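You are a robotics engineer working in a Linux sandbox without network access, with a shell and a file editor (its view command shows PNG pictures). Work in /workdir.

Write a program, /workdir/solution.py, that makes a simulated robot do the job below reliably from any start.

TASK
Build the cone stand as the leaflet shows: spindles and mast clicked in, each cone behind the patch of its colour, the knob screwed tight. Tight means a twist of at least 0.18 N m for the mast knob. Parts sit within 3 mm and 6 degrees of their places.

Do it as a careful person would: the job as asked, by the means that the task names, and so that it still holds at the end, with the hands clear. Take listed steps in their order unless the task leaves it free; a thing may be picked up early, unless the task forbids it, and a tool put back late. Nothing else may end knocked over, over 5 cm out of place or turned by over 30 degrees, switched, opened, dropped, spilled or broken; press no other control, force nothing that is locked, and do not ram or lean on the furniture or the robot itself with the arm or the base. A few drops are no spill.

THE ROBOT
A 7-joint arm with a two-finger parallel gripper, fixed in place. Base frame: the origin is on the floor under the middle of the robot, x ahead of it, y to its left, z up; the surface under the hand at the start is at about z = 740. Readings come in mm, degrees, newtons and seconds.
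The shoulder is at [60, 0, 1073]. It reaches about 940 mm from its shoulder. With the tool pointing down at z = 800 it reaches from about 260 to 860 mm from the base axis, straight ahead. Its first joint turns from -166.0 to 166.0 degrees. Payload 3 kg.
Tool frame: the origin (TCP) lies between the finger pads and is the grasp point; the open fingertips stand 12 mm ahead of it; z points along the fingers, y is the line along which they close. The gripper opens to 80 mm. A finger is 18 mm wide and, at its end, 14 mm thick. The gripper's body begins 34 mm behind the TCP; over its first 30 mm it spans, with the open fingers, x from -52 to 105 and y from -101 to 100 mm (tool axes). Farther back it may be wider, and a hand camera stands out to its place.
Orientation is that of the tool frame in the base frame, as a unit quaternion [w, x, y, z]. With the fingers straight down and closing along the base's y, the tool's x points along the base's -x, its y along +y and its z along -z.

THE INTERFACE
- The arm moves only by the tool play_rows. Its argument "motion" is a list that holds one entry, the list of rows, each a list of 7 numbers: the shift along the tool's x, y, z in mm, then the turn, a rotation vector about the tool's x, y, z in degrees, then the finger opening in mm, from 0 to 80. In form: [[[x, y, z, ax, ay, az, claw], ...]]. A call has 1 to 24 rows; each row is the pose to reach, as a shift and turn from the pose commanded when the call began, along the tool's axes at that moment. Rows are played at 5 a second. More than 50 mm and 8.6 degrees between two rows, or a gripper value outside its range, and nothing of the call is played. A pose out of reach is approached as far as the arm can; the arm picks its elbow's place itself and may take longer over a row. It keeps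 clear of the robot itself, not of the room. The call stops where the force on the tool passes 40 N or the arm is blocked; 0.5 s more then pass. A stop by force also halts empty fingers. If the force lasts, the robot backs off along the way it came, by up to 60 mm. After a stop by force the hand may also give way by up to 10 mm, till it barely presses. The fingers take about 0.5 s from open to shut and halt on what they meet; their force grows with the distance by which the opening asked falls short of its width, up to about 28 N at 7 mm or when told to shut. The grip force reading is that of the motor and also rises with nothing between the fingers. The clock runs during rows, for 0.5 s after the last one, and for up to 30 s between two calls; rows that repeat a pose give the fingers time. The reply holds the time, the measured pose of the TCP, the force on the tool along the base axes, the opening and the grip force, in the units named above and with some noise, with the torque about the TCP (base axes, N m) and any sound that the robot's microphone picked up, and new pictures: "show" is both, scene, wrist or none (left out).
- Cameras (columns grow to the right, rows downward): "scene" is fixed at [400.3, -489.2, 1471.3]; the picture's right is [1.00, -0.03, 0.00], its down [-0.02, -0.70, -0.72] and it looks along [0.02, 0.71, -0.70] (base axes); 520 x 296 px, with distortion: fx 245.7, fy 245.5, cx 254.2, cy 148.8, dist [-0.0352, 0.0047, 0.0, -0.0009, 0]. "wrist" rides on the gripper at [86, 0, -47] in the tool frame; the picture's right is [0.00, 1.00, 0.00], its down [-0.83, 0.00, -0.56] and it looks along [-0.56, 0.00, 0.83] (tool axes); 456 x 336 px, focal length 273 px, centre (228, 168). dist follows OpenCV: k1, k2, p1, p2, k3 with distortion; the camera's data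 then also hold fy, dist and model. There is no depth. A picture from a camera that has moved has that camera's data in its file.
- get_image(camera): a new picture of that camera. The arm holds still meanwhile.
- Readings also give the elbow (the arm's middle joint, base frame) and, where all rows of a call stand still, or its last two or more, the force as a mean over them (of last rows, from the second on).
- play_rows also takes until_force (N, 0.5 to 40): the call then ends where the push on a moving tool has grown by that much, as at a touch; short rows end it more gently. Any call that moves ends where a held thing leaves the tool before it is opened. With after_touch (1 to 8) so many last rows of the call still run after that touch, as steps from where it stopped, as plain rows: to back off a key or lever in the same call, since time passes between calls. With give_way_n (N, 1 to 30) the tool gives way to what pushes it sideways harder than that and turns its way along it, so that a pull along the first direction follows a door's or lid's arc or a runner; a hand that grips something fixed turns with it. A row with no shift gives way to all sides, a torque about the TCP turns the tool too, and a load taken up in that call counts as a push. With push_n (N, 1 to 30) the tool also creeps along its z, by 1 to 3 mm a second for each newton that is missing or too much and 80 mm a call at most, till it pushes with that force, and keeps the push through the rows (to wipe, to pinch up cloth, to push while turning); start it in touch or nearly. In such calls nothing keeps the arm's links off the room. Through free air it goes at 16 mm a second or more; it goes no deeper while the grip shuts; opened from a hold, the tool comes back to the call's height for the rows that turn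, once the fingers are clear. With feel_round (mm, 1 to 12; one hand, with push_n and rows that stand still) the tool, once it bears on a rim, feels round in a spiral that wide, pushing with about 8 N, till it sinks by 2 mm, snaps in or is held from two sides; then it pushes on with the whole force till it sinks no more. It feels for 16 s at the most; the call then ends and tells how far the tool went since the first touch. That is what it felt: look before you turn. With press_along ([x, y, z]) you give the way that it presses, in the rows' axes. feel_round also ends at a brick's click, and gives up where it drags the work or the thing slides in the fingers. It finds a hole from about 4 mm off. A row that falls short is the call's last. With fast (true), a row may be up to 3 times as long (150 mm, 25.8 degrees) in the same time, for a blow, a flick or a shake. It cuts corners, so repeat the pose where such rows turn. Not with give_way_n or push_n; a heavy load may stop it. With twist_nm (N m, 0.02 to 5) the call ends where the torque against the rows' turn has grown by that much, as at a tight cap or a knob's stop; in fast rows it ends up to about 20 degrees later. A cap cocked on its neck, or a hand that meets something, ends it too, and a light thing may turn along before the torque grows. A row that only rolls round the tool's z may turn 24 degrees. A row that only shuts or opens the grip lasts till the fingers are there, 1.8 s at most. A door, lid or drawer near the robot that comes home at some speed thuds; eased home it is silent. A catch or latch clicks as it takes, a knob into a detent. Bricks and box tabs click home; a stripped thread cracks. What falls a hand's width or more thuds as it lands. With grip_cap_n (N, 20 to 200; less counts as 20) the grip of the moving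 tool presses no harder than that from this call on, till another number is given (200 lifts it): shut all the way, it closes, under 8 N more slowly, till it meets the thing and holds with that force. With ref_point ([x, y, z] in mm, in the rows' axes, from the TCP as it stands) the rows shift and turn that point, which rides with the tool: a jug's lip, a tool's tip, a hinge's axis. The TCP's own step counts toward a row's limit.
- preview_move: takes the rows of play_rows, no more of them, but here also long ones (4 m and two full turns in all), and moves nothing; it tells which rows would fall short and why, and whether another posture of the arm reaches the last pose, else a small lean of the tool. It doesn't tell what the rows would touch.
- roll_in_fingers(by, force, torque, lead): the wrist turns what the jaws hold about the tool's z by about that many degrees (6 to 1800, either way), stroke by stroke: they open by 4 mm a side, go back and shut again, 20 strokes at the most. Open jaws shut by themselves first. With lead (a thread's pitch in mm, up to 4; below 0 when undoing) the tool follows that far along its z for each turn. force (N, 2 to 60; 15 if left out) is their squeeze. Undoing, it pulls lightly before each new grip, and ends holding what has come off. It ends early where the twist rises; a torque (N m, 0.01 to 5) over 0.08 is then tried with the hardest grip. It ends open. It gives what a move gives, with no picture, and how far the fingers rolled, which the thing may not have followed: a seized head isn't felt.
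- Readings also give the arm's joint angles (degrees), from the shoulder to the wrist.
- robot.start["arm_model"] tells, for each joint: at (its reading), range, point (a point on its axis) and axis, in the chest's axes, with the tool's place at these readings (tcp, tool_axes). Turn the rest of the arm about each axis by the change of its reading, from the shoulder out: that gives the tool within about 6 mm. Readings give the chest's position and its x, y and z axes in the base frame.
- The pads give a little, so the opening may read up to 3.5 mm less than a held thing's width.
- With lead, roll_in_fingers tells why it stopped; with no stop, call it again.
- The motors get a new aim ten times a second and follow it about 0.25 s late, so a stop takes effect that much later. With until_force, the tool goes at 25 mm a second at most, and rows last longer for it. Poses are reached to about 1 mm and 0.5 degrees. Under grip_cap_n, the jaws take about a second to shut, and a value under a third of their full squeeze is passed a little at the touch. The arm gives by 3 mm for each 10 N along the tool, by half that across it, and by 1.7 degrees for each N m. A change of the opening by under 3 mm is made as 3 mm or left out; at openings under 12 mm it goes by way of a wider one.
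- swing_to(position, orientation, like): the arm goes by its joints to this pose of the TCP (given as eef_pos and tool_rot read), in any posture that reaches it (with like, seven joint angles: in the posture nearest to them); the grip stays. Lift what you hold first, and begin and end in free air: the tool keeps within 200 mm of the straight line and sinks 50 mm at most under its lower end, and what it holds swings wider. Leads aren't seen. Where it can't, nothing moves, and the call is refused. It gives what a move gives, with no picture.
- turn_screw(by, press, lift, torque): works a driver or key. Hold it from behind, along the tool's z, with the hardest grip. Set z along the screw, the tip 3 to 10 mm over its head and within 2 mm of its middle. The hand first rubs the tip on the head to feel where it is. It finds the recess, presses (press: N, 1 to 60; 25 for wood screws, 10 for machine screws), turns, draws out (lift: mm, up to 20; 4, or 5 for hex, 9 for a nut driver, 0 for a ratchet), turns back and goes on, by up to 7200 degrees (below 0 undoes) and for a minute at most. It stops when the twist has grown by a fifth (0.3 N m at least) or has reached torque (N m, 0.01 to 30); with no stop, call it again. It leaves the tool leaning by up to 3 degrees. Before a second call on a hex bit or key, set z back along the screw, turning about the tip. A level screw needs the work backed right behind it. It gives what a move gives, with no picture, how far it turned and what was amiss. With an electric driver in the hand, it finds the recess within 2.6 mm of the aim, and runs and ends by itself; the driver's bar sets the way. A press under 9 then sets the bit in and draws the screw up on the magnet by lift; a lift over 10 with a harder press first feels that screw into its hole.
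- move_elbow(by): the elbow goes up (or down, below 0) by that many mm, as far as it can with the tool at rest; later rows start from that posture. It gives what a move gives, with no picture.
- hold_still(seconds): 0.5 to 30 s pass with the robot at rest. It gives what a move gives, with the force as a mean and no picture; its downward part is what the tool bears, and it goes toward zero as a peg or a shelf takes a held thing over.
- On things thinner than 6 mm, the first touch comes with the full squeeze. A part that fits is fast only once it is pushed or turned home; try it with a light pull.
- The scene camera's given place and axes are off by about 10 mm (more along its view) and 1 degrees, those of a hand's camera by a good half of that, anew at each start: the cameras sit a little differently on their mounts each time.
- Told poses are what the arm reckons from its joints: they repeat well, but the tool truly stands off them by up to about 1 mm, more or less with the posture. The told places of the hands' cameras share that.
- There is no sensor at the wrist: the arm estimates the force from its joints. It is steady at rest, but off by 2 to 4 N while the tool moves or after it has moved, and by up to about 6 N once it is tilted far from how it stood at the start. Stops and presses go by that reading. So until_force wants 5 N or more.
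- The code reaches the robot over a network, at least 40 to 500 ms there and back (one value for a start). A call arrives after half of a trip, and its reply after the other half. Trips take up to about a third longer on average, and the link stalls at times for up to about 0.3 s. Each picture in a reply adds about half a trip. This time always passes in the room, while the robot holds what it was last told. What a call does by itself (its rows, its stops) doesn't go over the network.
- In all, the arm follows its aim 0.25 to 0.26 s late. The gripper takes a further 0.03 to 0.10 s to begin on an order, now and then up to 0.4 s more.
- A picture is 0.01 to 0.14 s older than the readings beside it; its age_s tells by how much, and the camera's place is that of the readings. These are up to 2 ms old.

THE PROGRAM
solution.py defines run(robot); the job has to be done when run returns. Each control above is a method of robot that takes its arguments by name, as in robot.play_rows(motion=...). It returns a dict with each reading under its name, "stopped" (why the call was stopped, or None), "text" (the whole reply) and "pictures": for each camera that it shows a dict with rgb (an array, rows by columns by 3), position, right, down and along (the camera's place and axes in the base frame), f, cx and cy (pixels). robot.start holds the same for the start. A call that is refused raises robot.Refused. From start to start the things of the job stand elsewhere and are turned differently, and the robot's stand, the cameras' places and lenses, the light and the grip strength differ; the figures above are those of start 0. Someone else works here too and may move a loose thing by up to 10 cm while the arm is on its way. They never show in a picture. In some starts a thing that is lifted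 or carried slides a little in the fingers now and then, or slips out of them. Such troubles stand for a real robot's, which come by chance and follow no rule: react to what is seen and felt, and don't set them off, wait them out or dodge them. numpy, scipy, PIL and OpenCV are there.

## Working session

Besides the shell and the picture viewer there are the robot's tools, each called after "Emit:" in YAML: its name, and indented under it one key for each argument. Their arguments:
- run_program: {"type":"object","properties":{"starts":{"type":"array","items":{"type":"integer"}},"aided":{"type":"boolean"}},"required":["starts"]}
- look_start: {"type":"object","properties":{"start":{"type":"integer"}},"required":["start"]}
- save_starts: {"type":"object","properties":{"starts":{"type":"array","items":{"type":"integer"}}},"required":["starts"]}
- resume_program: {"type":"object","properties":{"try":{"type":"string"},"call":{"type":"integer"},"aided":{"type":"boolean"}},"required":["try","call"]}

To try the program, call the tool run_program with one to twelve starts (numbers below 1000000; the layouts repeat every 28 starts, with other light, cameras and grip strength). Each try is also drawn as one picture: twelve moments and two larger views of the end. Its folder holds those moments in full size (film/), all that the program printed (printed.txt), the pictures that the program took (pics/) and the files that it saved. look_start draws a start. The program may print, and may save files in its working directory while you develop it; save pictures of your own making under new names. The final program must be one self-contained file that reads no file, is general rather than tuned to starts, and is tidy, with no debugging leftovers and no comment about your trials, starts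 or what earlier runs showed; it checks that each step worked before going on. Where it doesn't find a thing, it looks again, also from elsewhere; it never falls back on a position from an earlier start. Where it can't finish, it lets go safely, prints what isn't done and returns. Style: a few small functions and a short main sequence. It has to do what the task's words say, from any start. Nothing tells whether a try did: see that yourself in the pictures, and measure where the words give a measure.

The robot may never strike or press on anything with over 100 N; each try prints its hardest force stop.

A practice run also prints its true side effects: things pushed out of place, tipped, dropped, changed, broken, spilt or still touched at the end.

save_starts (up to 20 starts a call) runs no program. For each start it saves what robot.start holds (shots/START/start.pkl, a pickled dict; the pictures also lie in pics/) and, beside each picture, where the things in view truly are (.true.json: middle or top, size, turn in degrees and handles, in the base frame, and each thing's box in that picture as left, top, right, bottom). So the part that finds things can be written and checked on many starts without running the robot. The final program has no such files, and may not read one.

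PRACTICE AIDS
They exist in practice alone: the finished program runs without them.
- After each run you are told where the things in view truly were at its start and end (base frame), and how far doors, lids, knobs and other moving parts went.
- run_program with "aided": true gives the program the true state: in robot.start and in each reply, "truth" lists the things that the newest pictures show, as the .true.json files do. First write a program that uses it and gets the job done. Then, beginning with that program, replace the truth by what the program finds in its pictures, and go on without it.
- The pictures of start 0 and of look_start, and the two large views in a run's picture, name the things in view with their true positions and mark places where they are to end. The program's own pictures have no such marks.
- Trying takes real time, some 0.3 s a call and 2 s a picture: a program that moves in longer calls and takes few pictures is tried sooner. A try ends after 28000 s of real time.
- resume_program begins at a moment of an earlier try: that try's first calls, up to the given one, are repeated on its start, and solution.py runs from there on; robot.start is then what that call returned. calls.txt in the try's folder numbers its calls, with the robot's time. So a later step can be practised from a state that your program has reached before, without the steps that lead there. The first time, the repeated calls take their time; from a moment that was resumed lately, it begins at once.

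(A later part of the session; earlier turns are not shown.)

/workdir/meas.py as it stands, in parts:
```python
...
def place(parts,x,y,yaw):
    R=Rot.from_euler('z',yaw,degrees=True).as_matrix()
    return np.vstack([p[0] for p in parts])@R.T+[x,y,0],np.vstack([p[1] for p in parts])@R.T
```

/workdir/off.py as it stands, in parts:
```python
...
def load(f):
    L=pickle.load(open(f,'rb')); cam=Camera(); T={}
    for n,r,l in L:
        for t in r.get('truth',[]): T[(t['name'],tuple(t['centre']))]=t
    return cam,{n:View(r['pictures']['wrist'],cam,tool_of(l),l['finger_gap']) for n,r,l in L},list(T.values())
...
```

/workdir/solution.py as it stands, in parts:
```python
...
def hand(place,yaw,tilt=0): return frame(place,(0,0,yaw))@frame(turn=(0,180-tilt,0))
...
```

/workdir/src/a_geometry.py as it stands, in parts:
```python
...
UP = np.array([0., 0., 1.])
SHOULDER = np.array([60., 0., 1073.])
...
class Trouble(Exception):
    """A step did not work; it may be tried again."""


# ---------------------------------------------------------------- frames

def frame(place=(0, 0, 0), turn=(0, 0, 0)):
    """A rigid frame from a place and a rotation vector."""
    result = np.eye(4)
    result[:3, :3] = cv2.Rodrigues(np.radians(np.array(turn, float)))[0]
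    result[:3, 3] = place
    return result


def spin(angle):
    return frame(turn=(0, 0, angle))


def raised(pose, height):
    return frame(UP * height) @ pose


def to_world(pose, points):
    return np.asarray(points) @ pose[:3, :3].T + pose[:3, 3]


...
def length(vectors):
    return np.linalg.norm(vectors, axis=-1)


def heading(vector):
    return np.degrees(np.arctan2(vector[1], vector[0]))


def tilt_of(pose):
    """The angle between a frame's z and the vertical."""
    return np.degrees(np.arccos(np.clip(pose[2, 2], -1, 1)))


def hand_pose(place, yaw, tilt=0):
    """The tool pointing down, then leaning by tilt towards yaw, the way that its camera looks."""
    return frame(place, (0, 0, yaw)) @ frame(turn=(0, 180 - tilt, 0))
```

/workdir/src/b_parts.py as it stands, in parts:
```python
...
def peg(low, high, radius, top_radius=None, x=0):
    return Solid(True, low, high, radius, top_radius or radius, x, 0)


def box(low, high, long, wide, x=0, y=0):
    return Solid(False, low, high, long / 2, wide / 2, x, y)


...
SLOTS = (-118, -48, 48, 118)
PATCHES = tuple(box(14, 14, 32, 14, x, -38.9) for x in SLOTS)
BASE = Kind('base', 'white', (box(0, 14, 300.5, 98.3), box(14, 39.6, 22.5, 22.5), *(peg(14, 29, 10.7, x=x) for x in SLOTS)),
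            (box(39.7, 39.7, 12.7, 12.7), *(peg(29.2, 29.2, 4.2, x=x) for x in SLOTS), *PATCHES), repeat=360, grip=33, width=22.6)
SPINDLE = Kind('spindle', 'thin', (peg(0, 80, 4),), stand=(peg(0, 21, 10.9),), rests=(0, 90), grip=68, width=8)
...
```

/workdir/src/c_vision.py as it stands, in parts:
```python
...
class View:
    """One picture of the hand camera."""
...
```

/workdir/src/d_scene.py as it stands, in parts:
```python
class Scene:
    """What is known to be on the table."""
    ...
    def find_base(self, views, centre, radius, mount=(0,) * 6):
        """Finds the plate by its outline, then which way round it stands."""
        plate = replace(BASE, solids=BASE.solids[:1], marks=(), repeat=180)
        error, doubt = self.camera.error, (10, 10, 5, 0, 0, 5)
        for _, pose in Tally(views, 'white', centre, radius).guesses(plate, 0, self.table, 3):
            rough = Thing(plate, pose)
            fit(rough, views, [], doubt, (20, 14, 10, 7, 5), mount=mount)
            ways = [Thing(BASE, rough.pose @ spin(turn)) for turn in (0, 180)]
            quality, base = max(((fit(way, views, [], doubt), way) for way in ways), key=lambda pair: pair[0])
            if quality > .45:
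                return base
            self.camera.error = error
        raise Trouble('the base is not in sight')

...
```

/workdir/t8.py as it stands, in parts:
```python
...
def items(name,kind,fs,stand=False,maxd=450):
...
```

View /workdir/start0/pics/000_scene.png

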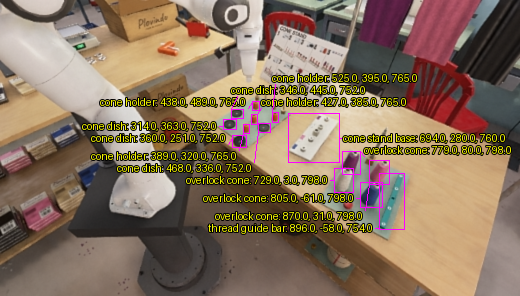

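```bash
cd /workdir && cat tab.py mont.py lib1.py; python3 tab.py 7 16; ls shots | head -40; ls runs/011_start7 runs/008_start1; python3 -c "
import pickle
s=pickle.load(open('shots/7/start.pkl','rb'))
print(s.keys()); print(s['arm_model']); print(s['text'])"
```

```text
import json,pickle,glob,sys
import numpy as np
for s in map(int,sys.argv[1:]):
    st=pickle.load(open(f'shots/{s}/start.pkl','rb'))
    T={}
    for c in('scene','wrist'):
        for t in json.load(open(f'shots/{s}/pics/000_{c}.true.json'))['things']:
            T[(t['name'],tuple(t['centre']))]=t
    print('==',s,st['eef_pos'],st['tool_rot'])
    names=sorted(set(k[0] for k in T))
    for n in names:
        print('  ',n[-8:],' '.join(f"({t['centre'][0]:.0f},{t['centre'][1]:.0f},{t['centre'][2]:.0f}"+(f" y{t['yaw']:.0f}" if n in('cone stand base','thread guide bar','square mast') else '')+(f" T{t['tilt']}" if t['tilt'] else '')+')' for k,t in T.items() if k[0]==n))
import sys,cv2,numpy as np
def mont(files,out,cols=2,scale=2):
    ims=[cv2.imread(f) if isinstance(f,str) else f for f in files]
    ims=[cv2.resize(i,None,fx=scale,fy=scale,interpolation=cv2.INTER_CUBIC) for i in ims]
    h=max(i.shape[0] for i in ims);w=max(i.shape[1] for i in ims)
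    rows=(len(ims)+cols-1)//cols
    M=np.zeros((rows*h,cols*w,3),np.uint8)
    for k,i in enumerate(ims):
        M[k//cols*h:k//cols*h+i.shape[0],k%cols*w:k%cols*w+i.shape[1]]=i
    cv2.imwrite(out,M)
if __name__=='__main__':
    mont(sys.argv[4:],sys.argv[1],int(sys.argv[2]),float(sys.argv[3]))
import numpy as np, pickle, cv2
from scipy.spatial.transform import Rotation as Rot
np.set_printoptions(precision=2,suppress=True,linewidth=200)
def rot_of(q): return Rot.from_quat([q[1],q[2],q[3],q[0]]).as_matrix()
def Rz(a): return Rot.from_euler('z',a,degrees=True).as_matrix()
def Ry(a): return Rot.from_euler('y',a,degrees=True).as_matrix()
DOWN=np.diag([-1.,1,-1]); Z=np.array([0,0,1.])
def pose(yaw,tilt=0): return Rz(yaw)@Ry(-tilt)@DOWN
CAM=np.array([86.,0,-48])
class Arm:
    def __init__(s,robot):
        s.r=robot; s.take(robot.start); s.g=80 if s.last['finger_gap']>79 else 0; s.log=[]
    def take(s,r):
        s.last=r; s.p=np.array(r['eef_pos']); s.R=rot_of(r['tool_rot']); return r
    def play(s,rows,**kw): return s.take(s.r.play_rows(motion=[[[float(a) for a in r] for r in rows]],**kw))
    def go(s,p,R=None,g=None,step=45,**kw):
        R=s.R if R is None else R; g=s.g if g is None else g
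        p=np.array(p,float); s.g=g
        while True:
            d=s.R.T@(p-s.p); w=Rot.from_matrix(s.R.T@R).as_rotvec(degrees=True)
            n=max(1,int(np.ceil(max(np.linalg.norm(d)/step,np.linalg.norm(w)/8))))
            m=min(n,24)
            s.play([[*(d*k/n),*(w*k/n),g] for k in range(1,m+1)],**kw)
            if s.last['stopped'] or m==n: return s.last
    def fine(s,p,R=None,tol=.35):
        R=s.R if R is None else R
        for k in range(4):
            s.go(p,R)
            if np.linalg.norm(s.p-p)<tol: break
    def shift(s,d,step=45,**kw): return s.go(s.p+np.array(d),step=step,**kw)
    def grip(s,g,n=3,**kw):
        s.g=g; return s.play([[0,0,0,0,0,0,g]]*n,**kw)
    def say(s,tag,full=False):
        l=s.last
        print(tag,'p',s.p,'F',l['wrist_force'],'T',l['ft_torque'],'gap',l['finger_gap'],l['grip_force'],'t',l['t'],'|',(l['stopped'] or '')[:70],{k:v for k,v in l.items() if k not in KEYS and not k.startswith('stopped') and k!='mean force'})
    def pic(s,name,cam='wrist'):
        r=s.r.get_image(camera=cam); s.log.append((name,r,s.last)); pickle.dump(s.log,open('log.pkl','wb')); return r
    def truth(s,name,near):
        T=[t for t in s.log[-1][1].get('truth',[]) if name in t['name']]
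        if T:
            t=min(T,key=lambda t:np.linalg.norm(np.array(t['centre'][:2])-near[:2])); print('   truth',t['name'],t['centre'],t['yaw'],t['tilt'])
    def look(s,target,dist,yaw,tilt,name):
        R=pose(yaw,tilt); along=R@np.array([-0.5621,0,0.827])
        s.go(np.array(target)-along*dist-R@CAM,R); return s.pic(name)
KEYS={'stopped','text','t','eef_pos','tool_rot','wrist_force','ft_torque','finger_gap','grip_force','joint angles','elbow','chest position','chest axes','pictures','truth',"joints allow a turn about the tool's z of",'arm_model'}
== 7 [518.4, -41.0, 1086.5] [0.0, 0.0, 1.0, 0.0]
   one dish (305,540,752 T17) (407,414,752) (397,581,752) (511,449,752)
   e holder (495,348,757) (475,586,765) (426,641,765) (561,525,765)
   and base (775,323,760 y34)
   ock cone (845,196,798) (788,124,798) (923,131,798) (852,60,798)
   spindle (481,671,788) (521,632,788)
   uide bar (937,39,754 y45)
== 16 [160.2, 484.3, 1039.1] [0.0, 0.0, 1.0, 0.0]
   one dish (172,377,752 T2) (305,312,752) (264,469,752) (330,417,752)
   e holder (392,482,765) (334,515,765) (444,385,752 T95) (388,321,752 T95)
   and base (515,266,760 y62)
   ock cone (718,124,798) (647,53,798) (781,60,798) (711,-10,798)
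   spindle (340,600,788) (380,561,788)
   uide bar (841,33,754 y-133)
0
1
10
11
12
13
14
15
16
17
18
19
2
20
21
22
23
24
25
26
27
28
29
3
32
4
5
6
7
8
9
runs/008_start1:
calls.txt
film
film.png
log.pkl
pics
printed.txt
solution.py

runs/011_start7:
calls.txt
film
film.png
pics
printed.txt
solution.py
dict_keys(['stopped', 'text', 't', 'eef_pos', 'tool_rot', 'wrist_force', 'ft_torque', 'finger_gap', 'grip_force', 'joint angles', 'elbow', 'chest position', 'chest axes', 'pictures', 'arm_model'])
{'at': [-3.78, -15.68, -1.29, 133.46, -0.4, 62.2, -4.84], 'range': [[-164.0, 164.0], [-99.0, 99.0], [-164.0, 164.0], [6.0, 174.0], [-164.0, 164.0], [-33.0, 179.0], [-209.0, 119.0]], 'point': [[60.0, 0.0, 0.0], [60.0, 0.0, 0.0], [-25.2, 5.6, 304.2], [53.9, -1.4, 326.5], [430.7, -33.9, 220.5], [430.7, -33.9, 220.5], [518.4, -41.3, 113.6]], 'axis': [[0.0, 0.0, 1.0], [0.066, 0.9978, 0.0], [-0.2698, 0.0178, 0.9628], [0.0875, 0.9961, 0.0061], [0.8816, -0.0746, -0.4661], [0.0843, 0.9964, -0.0001], [0.0002, -0.0001, -1.0]], 'slides': [False, False, False, False, False, False, False], 'tcp': [518.4, -41.3, 13.6], 'tool_axes': [[-1.0, -0.0001, -0.0002], [-0.0001, 1.0, -0.0001], [0.0002, -0.0001, -1.0]]}
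t: 0.0
eef_pos: [518.4, -41.0, 1086.5]
tool_rot: [0.0, 0.0, 1.0, 0.0]
wrist_force: [0.0, 0.0, 0.0]
ft_torque: [0.0, 0.0, 0.0]
finger_gap: 80.1
grip_force: 0.0
joint angles: [-3.8, -15.7, -1.3, 133.5, -0.4, 62.2, -4.8]
elbow: [54.0, -0.9, 1399.9]
chest position: [0.0, 0.0, 1073.1]
chest axes: [[1.0, 0.0002, 0.0], [-0.0002, 1.0, 0.0], [0.0, 0.0, 1.0]]
```

```bash
cd /workdir && cat runs/011_start7/printed.txt | tail -20; cat runs/008_start1/calls.txt | head -30; python3 - <<'E'
import pickle
L=pickle.load(open('runs/011_start16/log.pkl','rb'))
T={}
for n,r,l in L:
    for t in r['truth']: T[(t['name'],tuple(t['centre']))]=t
for t in T.values(): print({k:v for k,v in t.items() if k!='box'})
print(L[3][2]['text'])
print({k:v for k,v in L[3][1]['pictures']['wrist'].items() if k!='rgb'})
E
```

```text
Traceback (most recent call last):
  File "solution.py", line 33, in run
    r=(520,750)[k%2]; a.go(look(np.array([60+r*np.cos(np.radians(az)),r*np.sin(np.radians(az)),740]),395,az+90)); a.pic(f's{k}')
                      ~~~~^^^^^^^^^^^^^^^^^^^^^^^^^^^^^^^^^^^^^^^^^^^^^^^^^^^^^^^^^^^^^^^^^^^^^^^^^^^^^^^^^^^^^^
  File "solution.py", line 23, in go
    s.take(s.r.play_rows(motion=[[[*map(float,r[:3,3]),*map(float,Rotation.from_matrix(r[:3,:3]).as_rotvec(degrees=True)),g] for r in rows]]))
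           ~~~~~~~~~~~~~^^^^^^^^^^^^^^^^^^^^^^^^^^^^^^^^^^^^^^^^^^^^^^^^^^^^^^^^^^^^^^^^^^^^^^^^^^^^^^^^^^^^^^^^^^^^^^^^^^^^^^^^^^^^^^^^^^^^^
Refused: row 1 steps farther than a row can; nothing moved
1 2.2 s play_rows
2 2.4 s get_image
3 4.0 s play_rows
4 5.0 s play_rows
5 5.9 s play_rows
6 6.8 s play_rows
7 7.6 s play_rows
8 9.1 s play_rows
9 10.1 s play_rows
10 10.3 s get_image
11 12.8 s play_rows
12 13.8 s play_rows
13 14.0 s get_image
14 16.6 s play_rows
15 18.9 s play_rows
16 21.1 s play_rows
17 23.4 s play_rows
18 25.6 s play_rows
19 25.8 s get_image
20 27.9 s play_rows
21 29.8 s play_rows
22 31.0 s play_rows
23 31.2 s get_image
24 32.1 s play_rows
25 34.8 s play_rows
26 35.8 s play_rows
27 36.7 s play_rows
28 37.5 s play_rows
29 38.4 s play_rows
30 39.9 s play_rows
{'name': 'cone stand base', 'centre': [515.0, 266.0, 760.0], 'size': [304.0, 100.0, 40.0], 'yaw': 62.0, 'tilt': 0, 'foot_top_z': [740.0, 780.0]}
{'name': 'cone dish', 'centre': [172.0, 377.0, 752.0], 'size': [56.0, 56.0, 9.0], 'yaw': 37.0, 'tilt': 2, 'foot_top_z': [747.0, 758.0]}
{'name': 'cone holder', 'centre': [392.0, 482.0, 765.0], 'size': [29.0, 28.0, 35.0], 'yaw': 62.0, 'tilt': 0, 'foot_top_z': [748.0, 783.0]}
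{'name': 'overlock cone', 'centre': [718.0, 124.0, 798.0], 'size': [52.0, 49.0, 100.0], 'yaw': -45.0, 'tilt': 0, 'foot_top_z': [748.0, 848.0]}
{'name': 'cone dish', 'centre': [305.0, 312.0, 752.0], 'size': [56.0, 56.0, 9.0], 'yaw': 156.0, 'tilt': 0, 'foot_top_z': [748.0, 757.0]}
{'name': 'cone holder', 'centre': [334.0, 515.0, 765.0], 'size': [29.0, 28.0, 35.0], 'yaw': -45.0, 'tilt': 0, 'foot_top_z': [748.0, 783.0]}
{'name': 'overlock cone', 'centre': [647.0, 53.0, 798.0], 'size': [52.0, 49.0, 100.0], 'yaw': -45.0, 'tilt': 0, 'foot_top_z': [748.0, 848.0]}
{'name': 'cone dish', 'centre': [264.0, 469.0, 752.0], 'size': [56.0, 56.0, 9.0], 'yaw': -45.0, 'tilt': 0, 'foot_top_z': [748.0, 757.0]}
{'name': 'cone holder', 'centre': [444.0, 385.0, 752.0], 'size': [29.0, 28.0, 35.0], 'yaw': -129.0, 'tilt': 95, 'foot_top_z': [737.0, 768.0]}
{'name': 'overlock cone', 'centre': [781.0, 60.0, 798.0], 'size': [52.0, 49.0, 100.0], 'yaw': -45.0, 'tilt': 0, 'foot_top_z': [748.0, 848.0]}
{'name': 'cone dish', 'centre': [330.0, 417.0, 752.0], 'size': [56.0, 56.0, 9.0], 'yaw': -9.0, 'tilt': 0, 'foot_top_z': [748.0, 757.0]}
{'name': 'cone holder', 'centre': [388.0, 321.0, 752.0], 'size': [29.0, 28.0, 35.0], 'yaw': -140.0, 'tilt': 95, 'foot_top_z': [737.0, 768.0]}
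{'name': 'overlock cone', 'centre': [711.0, -10.0, 798.0], 'size': [52.0, 49.0, 100.0], 'yaw': -45.0, 'tilt': 0, 'foot_top_z': [748.0, 848.0]}
{'name': 'thread guide bar', 'centre': [841.0, 33.0, 754.0], 'size': [260.0, 18.0, 12.0], 'yaw': -133.0, 'tilt': 0, 'foot_top_z': [748.0, 760.0]}
{'name': 'square mast', 'centre': [801.0, 144.0, 840.0], 'size': [12.0, 12.0, 185.0], 'yaw': -45.0, 'tilt': 0, 'foot_top_z': [748.0, 932.0]}
{'name': 'mast knob', 'centre': [628.0, -55.0, 758.0], 'size': [30.0, 30.0, 21.0], 'yaw': -2.0, 'tilt': 0, 'foot_top_z': [748.0, 769.0]}
{'name': 'spindle', 'centre': [340.0, 600.0, 788.0], 'size': [8.0, 8.0, 80.0], 'yaw': -45.0, 'tilt': 0, 'foot_top_z': [748.0, 828.0]}
{'name': 'spindle', 'centre': [380.0, 561.0, 788.0], 'size': [8.0, 8.0, 80.0], 'yaw': -45.0, 'tilt': 0, 'foot_top_z': [748.0, 828.0]}
{'name': 'spindle', 'centre': [419.0, 521.0, 788.0], 'size': [8.0, 8.0, 80.0], 'yaw': -45.0, 'tilt': 0, 'foot_top_z': [748.0, 828.0]}
{'name': 'spindle', 'centre': [459.0, 482.0, 788.0], 'size': [8.0, 8.0, 80.0], 'yaw': -45.0, 'tilt': 0, 'foot_top_z': [748.0, 828.0]}
t: 13.2
eef_pos: [15.2, 750.0, 1049.4]
tool_rot: [-0.003, 0.956, 0.001, 0.293]
wrist_force: [-1.2, -0.3, 0.8]
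ft_torque: [0.08, 0.11, -0.15]
finger_gap: 80.0
grip_force: 0.1
joint angles: [112.5, 47.7, -19.6, 55.9, -19.5, 83.5, -78.6]
elbow: [-24.0, 275.0, 1228.2]
joints allow a turn about the tool's z of: [210.0, -130.0]
chest position: [-0.1, -0.2, 1073.1]
chest axes: [[1.0, -0.0001, 0.0001], [0.0001, 1.0, 0.0001], [-0.0001, -0.0001, 1.0]]
{'position': array([  60. ,  749.5, 1137.1]), 'right': array([ 0.0052, -1.    , -0.0058]), 'down': array([-1.    , -0.0052,  0.0021]), 'along': array([-0.0021,  0.0058, -1.    ]), 'f': 273.3, 'cx': 228.0, 'cy': 168.0, 'age_s': 0.029}
```

View /workdir/runs/011_start16/film.png

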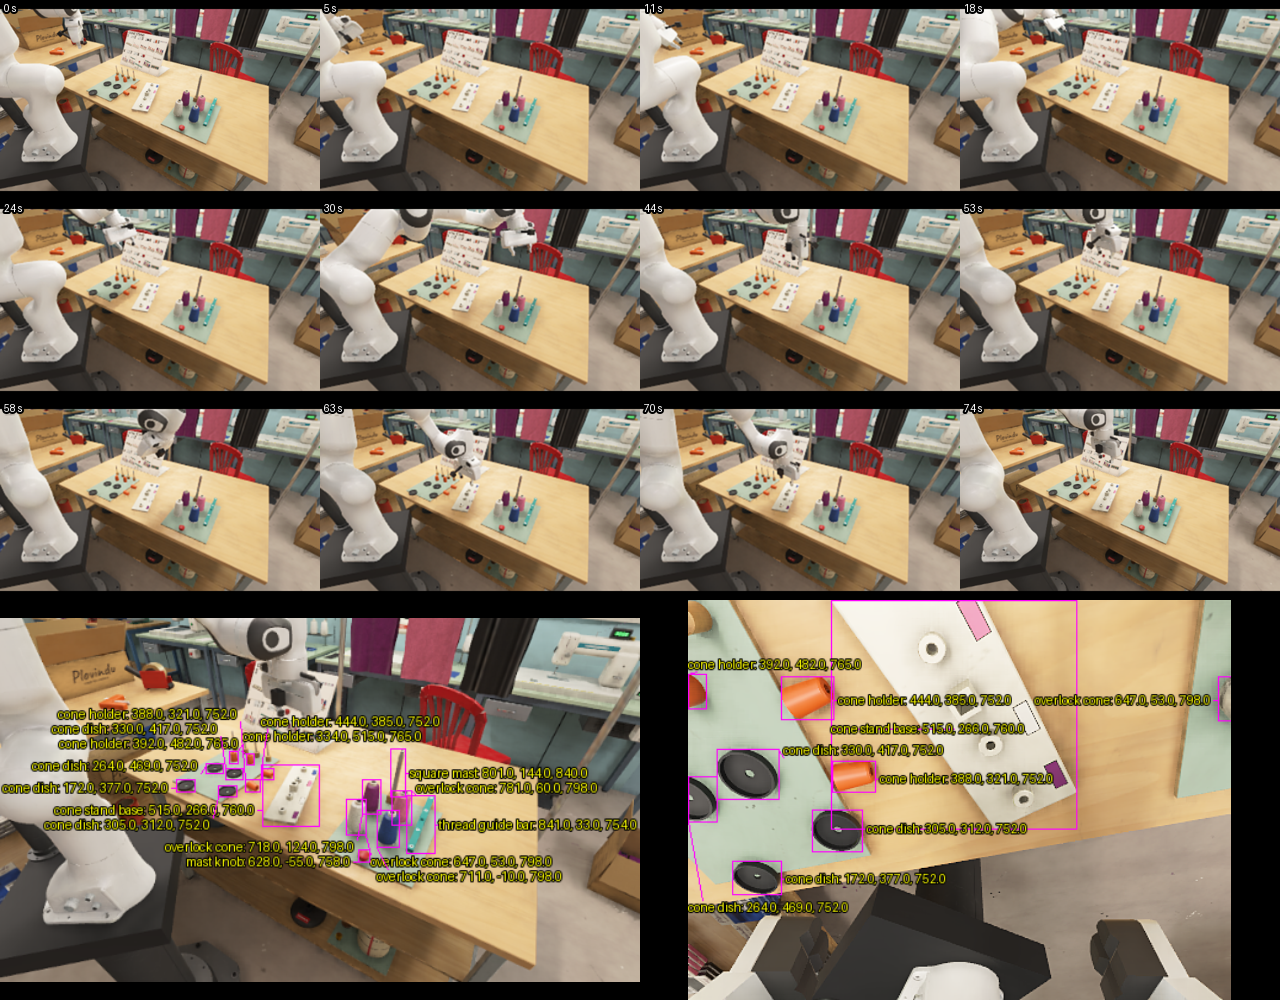

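```bash
cd /workdir && python3 - <<'E'
import json,pickle,numpy as np
az=lambda p:np.degrees(np.arctan2(p[1],p[0]-60)); rr=lambda p:np.hypot(p[1],p[0]-60)
for s in range(28):
    st=pickle.load(open(f'shots/{s}/start.pkl','rb')); T={}
    for c in('scene','wrist'):
        for t in json.load(open(f'shots/{s}/pics/000_{c}.true.json'))['things']: T[(t['name'],tuple(t['centre']))]=t
    B=[t for t in T.values() if 'base' in t['name']]
    b=B[0]['centre'] if B else None
    A=[az(t['centre']) for t in T.values()]
    print(s,'hand r%.0f az%.0f z%.0f'%(rr(st['eef_pos']),az(st['eef_pos']),st['eef_pos'][2]),st['tool_rot'],'base r%.0f az%.0f'%(rr(b),az(b)) if b else None,'rel %.0f..%.0f'%(min(A)-az(b),max(A)-az(b)) if b else '', 'maxd %.0f'%max(np.linalg.norm(np.array(t['centre'])-b) for t in T.values()) if b else '')
E
```

```text
0 hand r436 az38 z1069 [0.0, 0.0, 1.0, 0.0] base r693 az24 rel -29..33 maxd 394
1 hand r432 az30 z1028 [0.0, 0.0, 1.0, 0.0] base r605 az25 rel -26..49 maxd 479
2 hand r407 az31 z1077 [0.0, 0.0, 1.0, 0.0] base r716 az18 rel -25..45 maxd 512
3 hand r330 az4 z1052 [0.001, 0.0, 1.0, 0.001] base r704 az28 rel -26..32 maxd 402
4 hand r369 az12 z1074 [0.0, -0.002, 1.0, 0.0] base r681 az28 rel -27..31 maxd 402
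5 hand r389 az17 z1085 [0.0, 0.0, 1.0, 0.0] base r677 az16 rel -22..40 maxd 434
6 hand r440 az43 z1009 [0.0, 0.0, 1.0, 0.0] base r671 az36 rel -28..38 maxd 412
7 hand r460 az-5 z1086 [0.0, 0.0, 1.0, 0.0] base r785 az24 rel -22..41 maxd 518
8 hand r563 az113 z996 [-0.001, 0.001, 1.0, 0.0] base r661 az62 rel -18..44 maxd 481
9 hand r462 az10 z1020 [-0.001, 0.0, 1.0, 0.0] base r684 az26 rel -30..41 maxd 449
10 hand r462 az-13 z1042 [0.0, 0.0, 1.0, 0.0] base r649 az15 rel -21..51 maxd 502
11 hand r426 az-8 z984 [0.0, 0.0, 1.0, 0.0] base r719 az26 rel -25..39 maxd 459
12 hand r404 az-21 z1018 [0.0, 0.0, 1.0, 0.0] base r531 az15 rel -24..44 maxd 413
13 hand r426 az8 z983 [0.0, 0.001, 1.0, 0.001] base r654 az22 rel -29..38 maxd 429
14 hand r521 az52 z1006 [0.001, 0.0, 1.0, 0.0] base r729 az21 rel -24..39 maxd 458
15 hand r428 az18 z1035 [0.0, 0.0, 1.0, 0.0] base r602 az9 rel -18..47 maxd 448
16 hand r495 az78 z1039 [0.0, 0.0, 1.0, 0.0] base r527 az30 rel -31..43 maxd 401
17 hand r437 az38 z994 [0.0, -0.001, 1.0, 0.0] base r738 az25 rel -28..33 maxd 406
18 hand r420 az5 z1028 [0.0, -0.002, 1.0, -0.001] base r697 az23 rel -26..41 maxd 462
19 hand r421 az-21 z994 [0.0, 0.0, 1.0, 0.0] base r561 az11 rel -19..46 maxd 419
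20 hand r405 az64 z1000 [0.0, 0.0, 1.0, 0.0] base r596 az27 rel -26..49 maxd 456
21 hand r385 az2 z1079 [-0.001, 0.002, 1.0, 0.0] base r672 az23 rel -24..39 maxd 425
22 hand r399 az73 z1052 [-0.001, 0.0, 1.0, -0.001] base r760 az23 rel -20..42 maxd 508
23 hand r378 az78 z1068 [0.0, 0.0, 1.0, -0.001] base r699 az30 rel -30..35 maxd 421
24 hand r524 az65 z1017 [-0.001, 0.0, 1.0, 0.001] base r707 az27 rel -24..40 maxd 455
25 hand r400 az-2 z1053 [0.0, 0.0, 1.0, 0.0] base r733 az22 rel -26..38 maxd 473
26 hand r440 az64 z1090 [0.0, -0.001, 1.0, 0.0] base r679 az29 rel -26..32 maxd 387
27 hand r422 az66 z995 [0.0, 0.0, 1.0, 0.0] base r593 az15 rel -22..45 maxd 417
```

```bash
cd /workdir
python3 - <<'E'
import re
p='src/b_parts.py'; s=open(p).read()
s=s.replace("box(14, 14, 32, 14, x, -38.9)","box(14, 14, 32.2, 14.2, x, -38.9)").replace("box(0, 14, 300.5, 98.3)","box(0, 14, 300.2, 97.9)").replace("box(39.7, 39.7, 12.7, 12.7), *(peg(29.2, 29.2, 4.2, x=x)","box(39.7, 39.7, 13, 13), *(peg(29.2, 29.2, 4.4, x=x)")
open(p,'w').write(s)
E
cat > src/e_arm.py <<'E'


# ---------------------------------------------------------------- moving

REACH = 712


def bearing(place):
    return heading(place[:2] - SHOULDER[:2])


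def stretch(pose):
    """How far the arm has to stretch from its shoulder to its wrist for a pose of the tool."""
    to_wrist = pose[:3, 3] - 207 * pose[:3, 2] - SHOULDER
    along = to_wrist @ pose[:3, 2]
    return np.hypot(along, length(to_wrist - along * pose[:3, 2]) - 88)


def polar(pose):
    """A pose of the tool as the arm has it: radius, bearing, height, roll, lean sideways and lean inwards."""
    azimuth = bearing(pose[:3, 3])
    local = spin(-azimuth) @ frame(SHOULDER * (-1, -1, 0)) @ pose
    axis = np.cross(-UP, local[:3, 2])
    lean = axis / (length(axis) + 1e-9) * (180 - tilt_of(local))
    roll = (heading((frame(turn=-lean) @ local)[:3, 1]) + 45) % 360 - 135
    return np.array([local[0, 3], azimuth, local[2, 3], roll, lean[0], lean[1]])


def from_polar(radius, azimuth, height, roll=0, sideways=0, inwards=0):
    return (frame(SHOULDER * (1, 1, 0), (0, 0, azimuth)) @ frame((radius, 0, height), (sideways, inwards, 0))
            @ hand_pose((0, 0, 0), roll))


def within_reach(pose):
    """The pose, drawn in towards the robot as far as the arm needs."""
    values = polar(pose)
    while stretch(pose) > REACH + 2 and values[0] > 300:
        values[0] -= 2
        pose = from_polar(*values)
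    return pose


def row(start, end):
    """The shift and the turn from one pose to another, along the first one's axes."""
    step = np.linalg.inv(start) @ end
    return np.r_[step[:3, 3], Rotation.from_matrix(step[:3, :3]).as_rotvec(degrees=True)]


def way(start, end, stride=44):
    """Poses that lead round the robot from start to end, each a row's step from the last."""
    first, last = polar(start), polar(end)
    rough = [from_polar(*values) for values in np.linspace(first, last, 7)]
    steps = np.array([row(a, b) for a, b in zip(rough, rough[1:])])
    count = 1 + int(6 * max(length(steps[:, :3]).max(), 6 * length(steps[:, 3:]).max()) / stride)
    return [from_polar(*values) for values in np.linspace(first, last, count + 1)[1:]]


class Arm:
    """The arm with its hand and its camera, and what the hand holds."""

    def __init__(self, robot, camera):
        self.robot, self.camera = robot, camera
        self.opening, self.held, self.in_hand, self.clicked = 80, None, None, False
        self.take(robot.start)

    def take(self, reply):
        """Takes in the readings of a reply, and notices if the held part has gone."""
        self.reply, self.gap, self.stopped = reply, reply['finger_gap'], reply['stopped']
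        self.pose = frame(reply['eef_pos'])
        self.pose[:3, :3] = Rotation.from_quat(np.roll(reply['tool_rot'], -1)).as_matrix()
        self.clicked |= 'snap' in str(reply.get('heard'))
        if self.held:
            part = self.held
            part.pose = self.pose @ self.in_hand
            if self.gap < part.kind.width / 2:
                self.held = None
                raise Lost(part)

    def play(self, poses, **options):
        rows = [[*map(float, row(self.pose, pose)), float(self.opening)] for pose in poses]
        self.take(self.robot.play_rows(motion=[rows], **options))

    def feel(self, target, force):
        """Moves in a line towards a pose; tells whether something stopped the hand."""
        self.play(way(self.pose, target)[:23] + [target], until_force=force)
        return bool(self.stopped)

    def go(self, target):
        """Moves through free air."""
        for _ in range(6):
            poses = way(self.pose, target)
            self.play(poses[:23] + poses[:23][-1:])
            if self.stopped:
                raise Trouble(f'the arm was stopped: {self.stopped}')
            if length(row(self.pose, target)[:3]) < 4 and length(row(self.pose, target)[3:]) < 2:
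                return
        raise Trouble('the arm does not get there')

    def settle(self, target, tip=(0, 0, 0)):
        """Takes out the last error at a point that rides with the tool."""
        for _ in range(4):
            if length(to_world(self.pose, tip) - to_world(target, tip)) > .35:
                self.play([target] * 2)

    def open(self, opening):
        self.opening = opening
        self.play([self.pose] * 2)

    def look(self):
        self.play([self.pose] * 2, show='wrist')
        return View(self.reply['pictures']['wrist'], self.camera, self.pose, self.gap)
E
python3 - <<'E'
p='/workdir/src/a_geometry.py'; s=open(p).read()
s=s.replace('''    """A step did not work; it may be tried again."""
''','''    """A step did not work; it may be tried again."""


class Lost(Trouble):
    """A part is not where it was thought to be."""

    def __init__(self, part):
        super().__init__(f'the {part.kind.name} is not where it was')
        self.part = part
''')
open(p,'w').write(s)
E
cat > build.sh <<'E'
#!/bin/bash
cat src/[a-z]_*.py "$@" > solution.py && python3 -m pyflakes solution.py 2>/dev/null; python3 -c "import ast;ast.parse(open('solution.py').read())"; wc -l solution.py
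E
chmod +x build.sh
cat > tail_survey.py <<'E'


import pickle
LOG = []
_look = Arm.look
def look(self):
    v = _look(self); LOG.append((self.tag, {k: self.reply[k] for k in ('pictures', 'truth') if k in self.reply}, {k: x for k, x in self.reply.items() if k not in ('pictures', 'truth')})); return v
Arm.look = look
PLATE_DOUBT = (10, 10, 5, 0, 0, 5); MOUNT = (6, 6, 6, 1, 1, 1)

def look_from(arm, pose, tag):
    arm.go(within_reach(pose)); arm.tag = tag
    return arm.look()

def run(robot):
    scene = Scene(); arm = Arm(robot, scene.camera)
    try:
        arm.go(raised(arm.pose, 1060 - arm.pose[2, 3]))
        start = bearing(arm.pose[:3, 3]); views = []
        for k, turn in enumerate((0, 25, 50, -25, -50, 75, -75)):
            az = start - np.copysign(1, start) * turn
            views.append(look_from(arm, from_polar(665, az, 1090, 180, 0, -27), f'f{k}'))
            try:
                scene.base = scene.find_base(views[-2:], from_polar(620, az, 0)[:3, 3], 400, MOUNT); break
            except Trouble: pass
        print('found', k, scene.base.pose[:3, 3], heading(scene.base.pose[:, 0]))
        r, az = polar(scene.base.pose)[:2]; r = min(r, 740)
        for k, turn in enumerate(range(-50, 51, 20)): views.append(look_from(arm, from_polar(745, az + turn, 1050, 180, 0, -27), f'so{k}'))
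        for k, turn in enumerate(range(50, -51, -20)): views.append(look_from(arm, from_polar(475, az + turn, 1065, 0, 0, 12), f'si{k}'))
        for roll in (-90, 0, 90, 180): views.append(look_from(arm, from_polar(r, az, 1025, roll), f'c{roll}'))
        views.append(look_from(arm, from_polar(r, az, 960, 180, 0, -30), 'nt'))
        for roll in (180, 90, 0, -90): views.append(look_from(arm, from_polar(r, az, 920, roll), f'n{roll}'))
        print(arm.reply['joint angles'], arm.reply['t'])
    finally:
        pickle.dump(LOG, open('log.pkl', 'wb'))
E
python3 - <<'E'
p='/workdir/src/d_scene.py'; s=open(p).read()
s=s.replace("if quality > .45:\n                return base","if quality > .6:\n                return base")
open(p,'w').write(s)
E
./build.sh tail_survey.py; python3 - <<'E'
exec(open('/workdir/solution.py').read())
np.set_printoptions(precision=2,suppress=True)
for v in [(665,20,1090,180,0,-27),(475,20,1065,0,0,12),(745,0,1050,180,0,-27)]:
    T=from_polar(*v); print(polar(T),stretch(T),to_world(T,(86,0,-48)),T[:3,:3]@[-.56,0,.83], np.abs(T-hand_pose(T[:3,3],v[1]+v[3],-abs(v[5]))).max())
print(len(way(from_polar(400,0,1000),from_polar(700,80,1050,180,0,-27))))
E
```

```text
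670 solution.py
[ 665.   20. 1090.  180.    0.  -27.] 518.4091398381358 [ 736.42  246.2  1171.81] [-0.11 -0.04 -0.99] 1.1102230246251565e-16
[ 475.   20. 1065.    0.    0.   12.] 481.5208511203481 [ 436.68  137.1  1129.83] [ 0.35  0.13 -0.93] 2.7755575615628914e-16
[ 745.    0. 1050.  180.    0.  -27.] 585.3610203399069 [ 859.84   -0.   1131.81] [-0.12  0.   -0.99] 1.1102230246251565e-16
36
```

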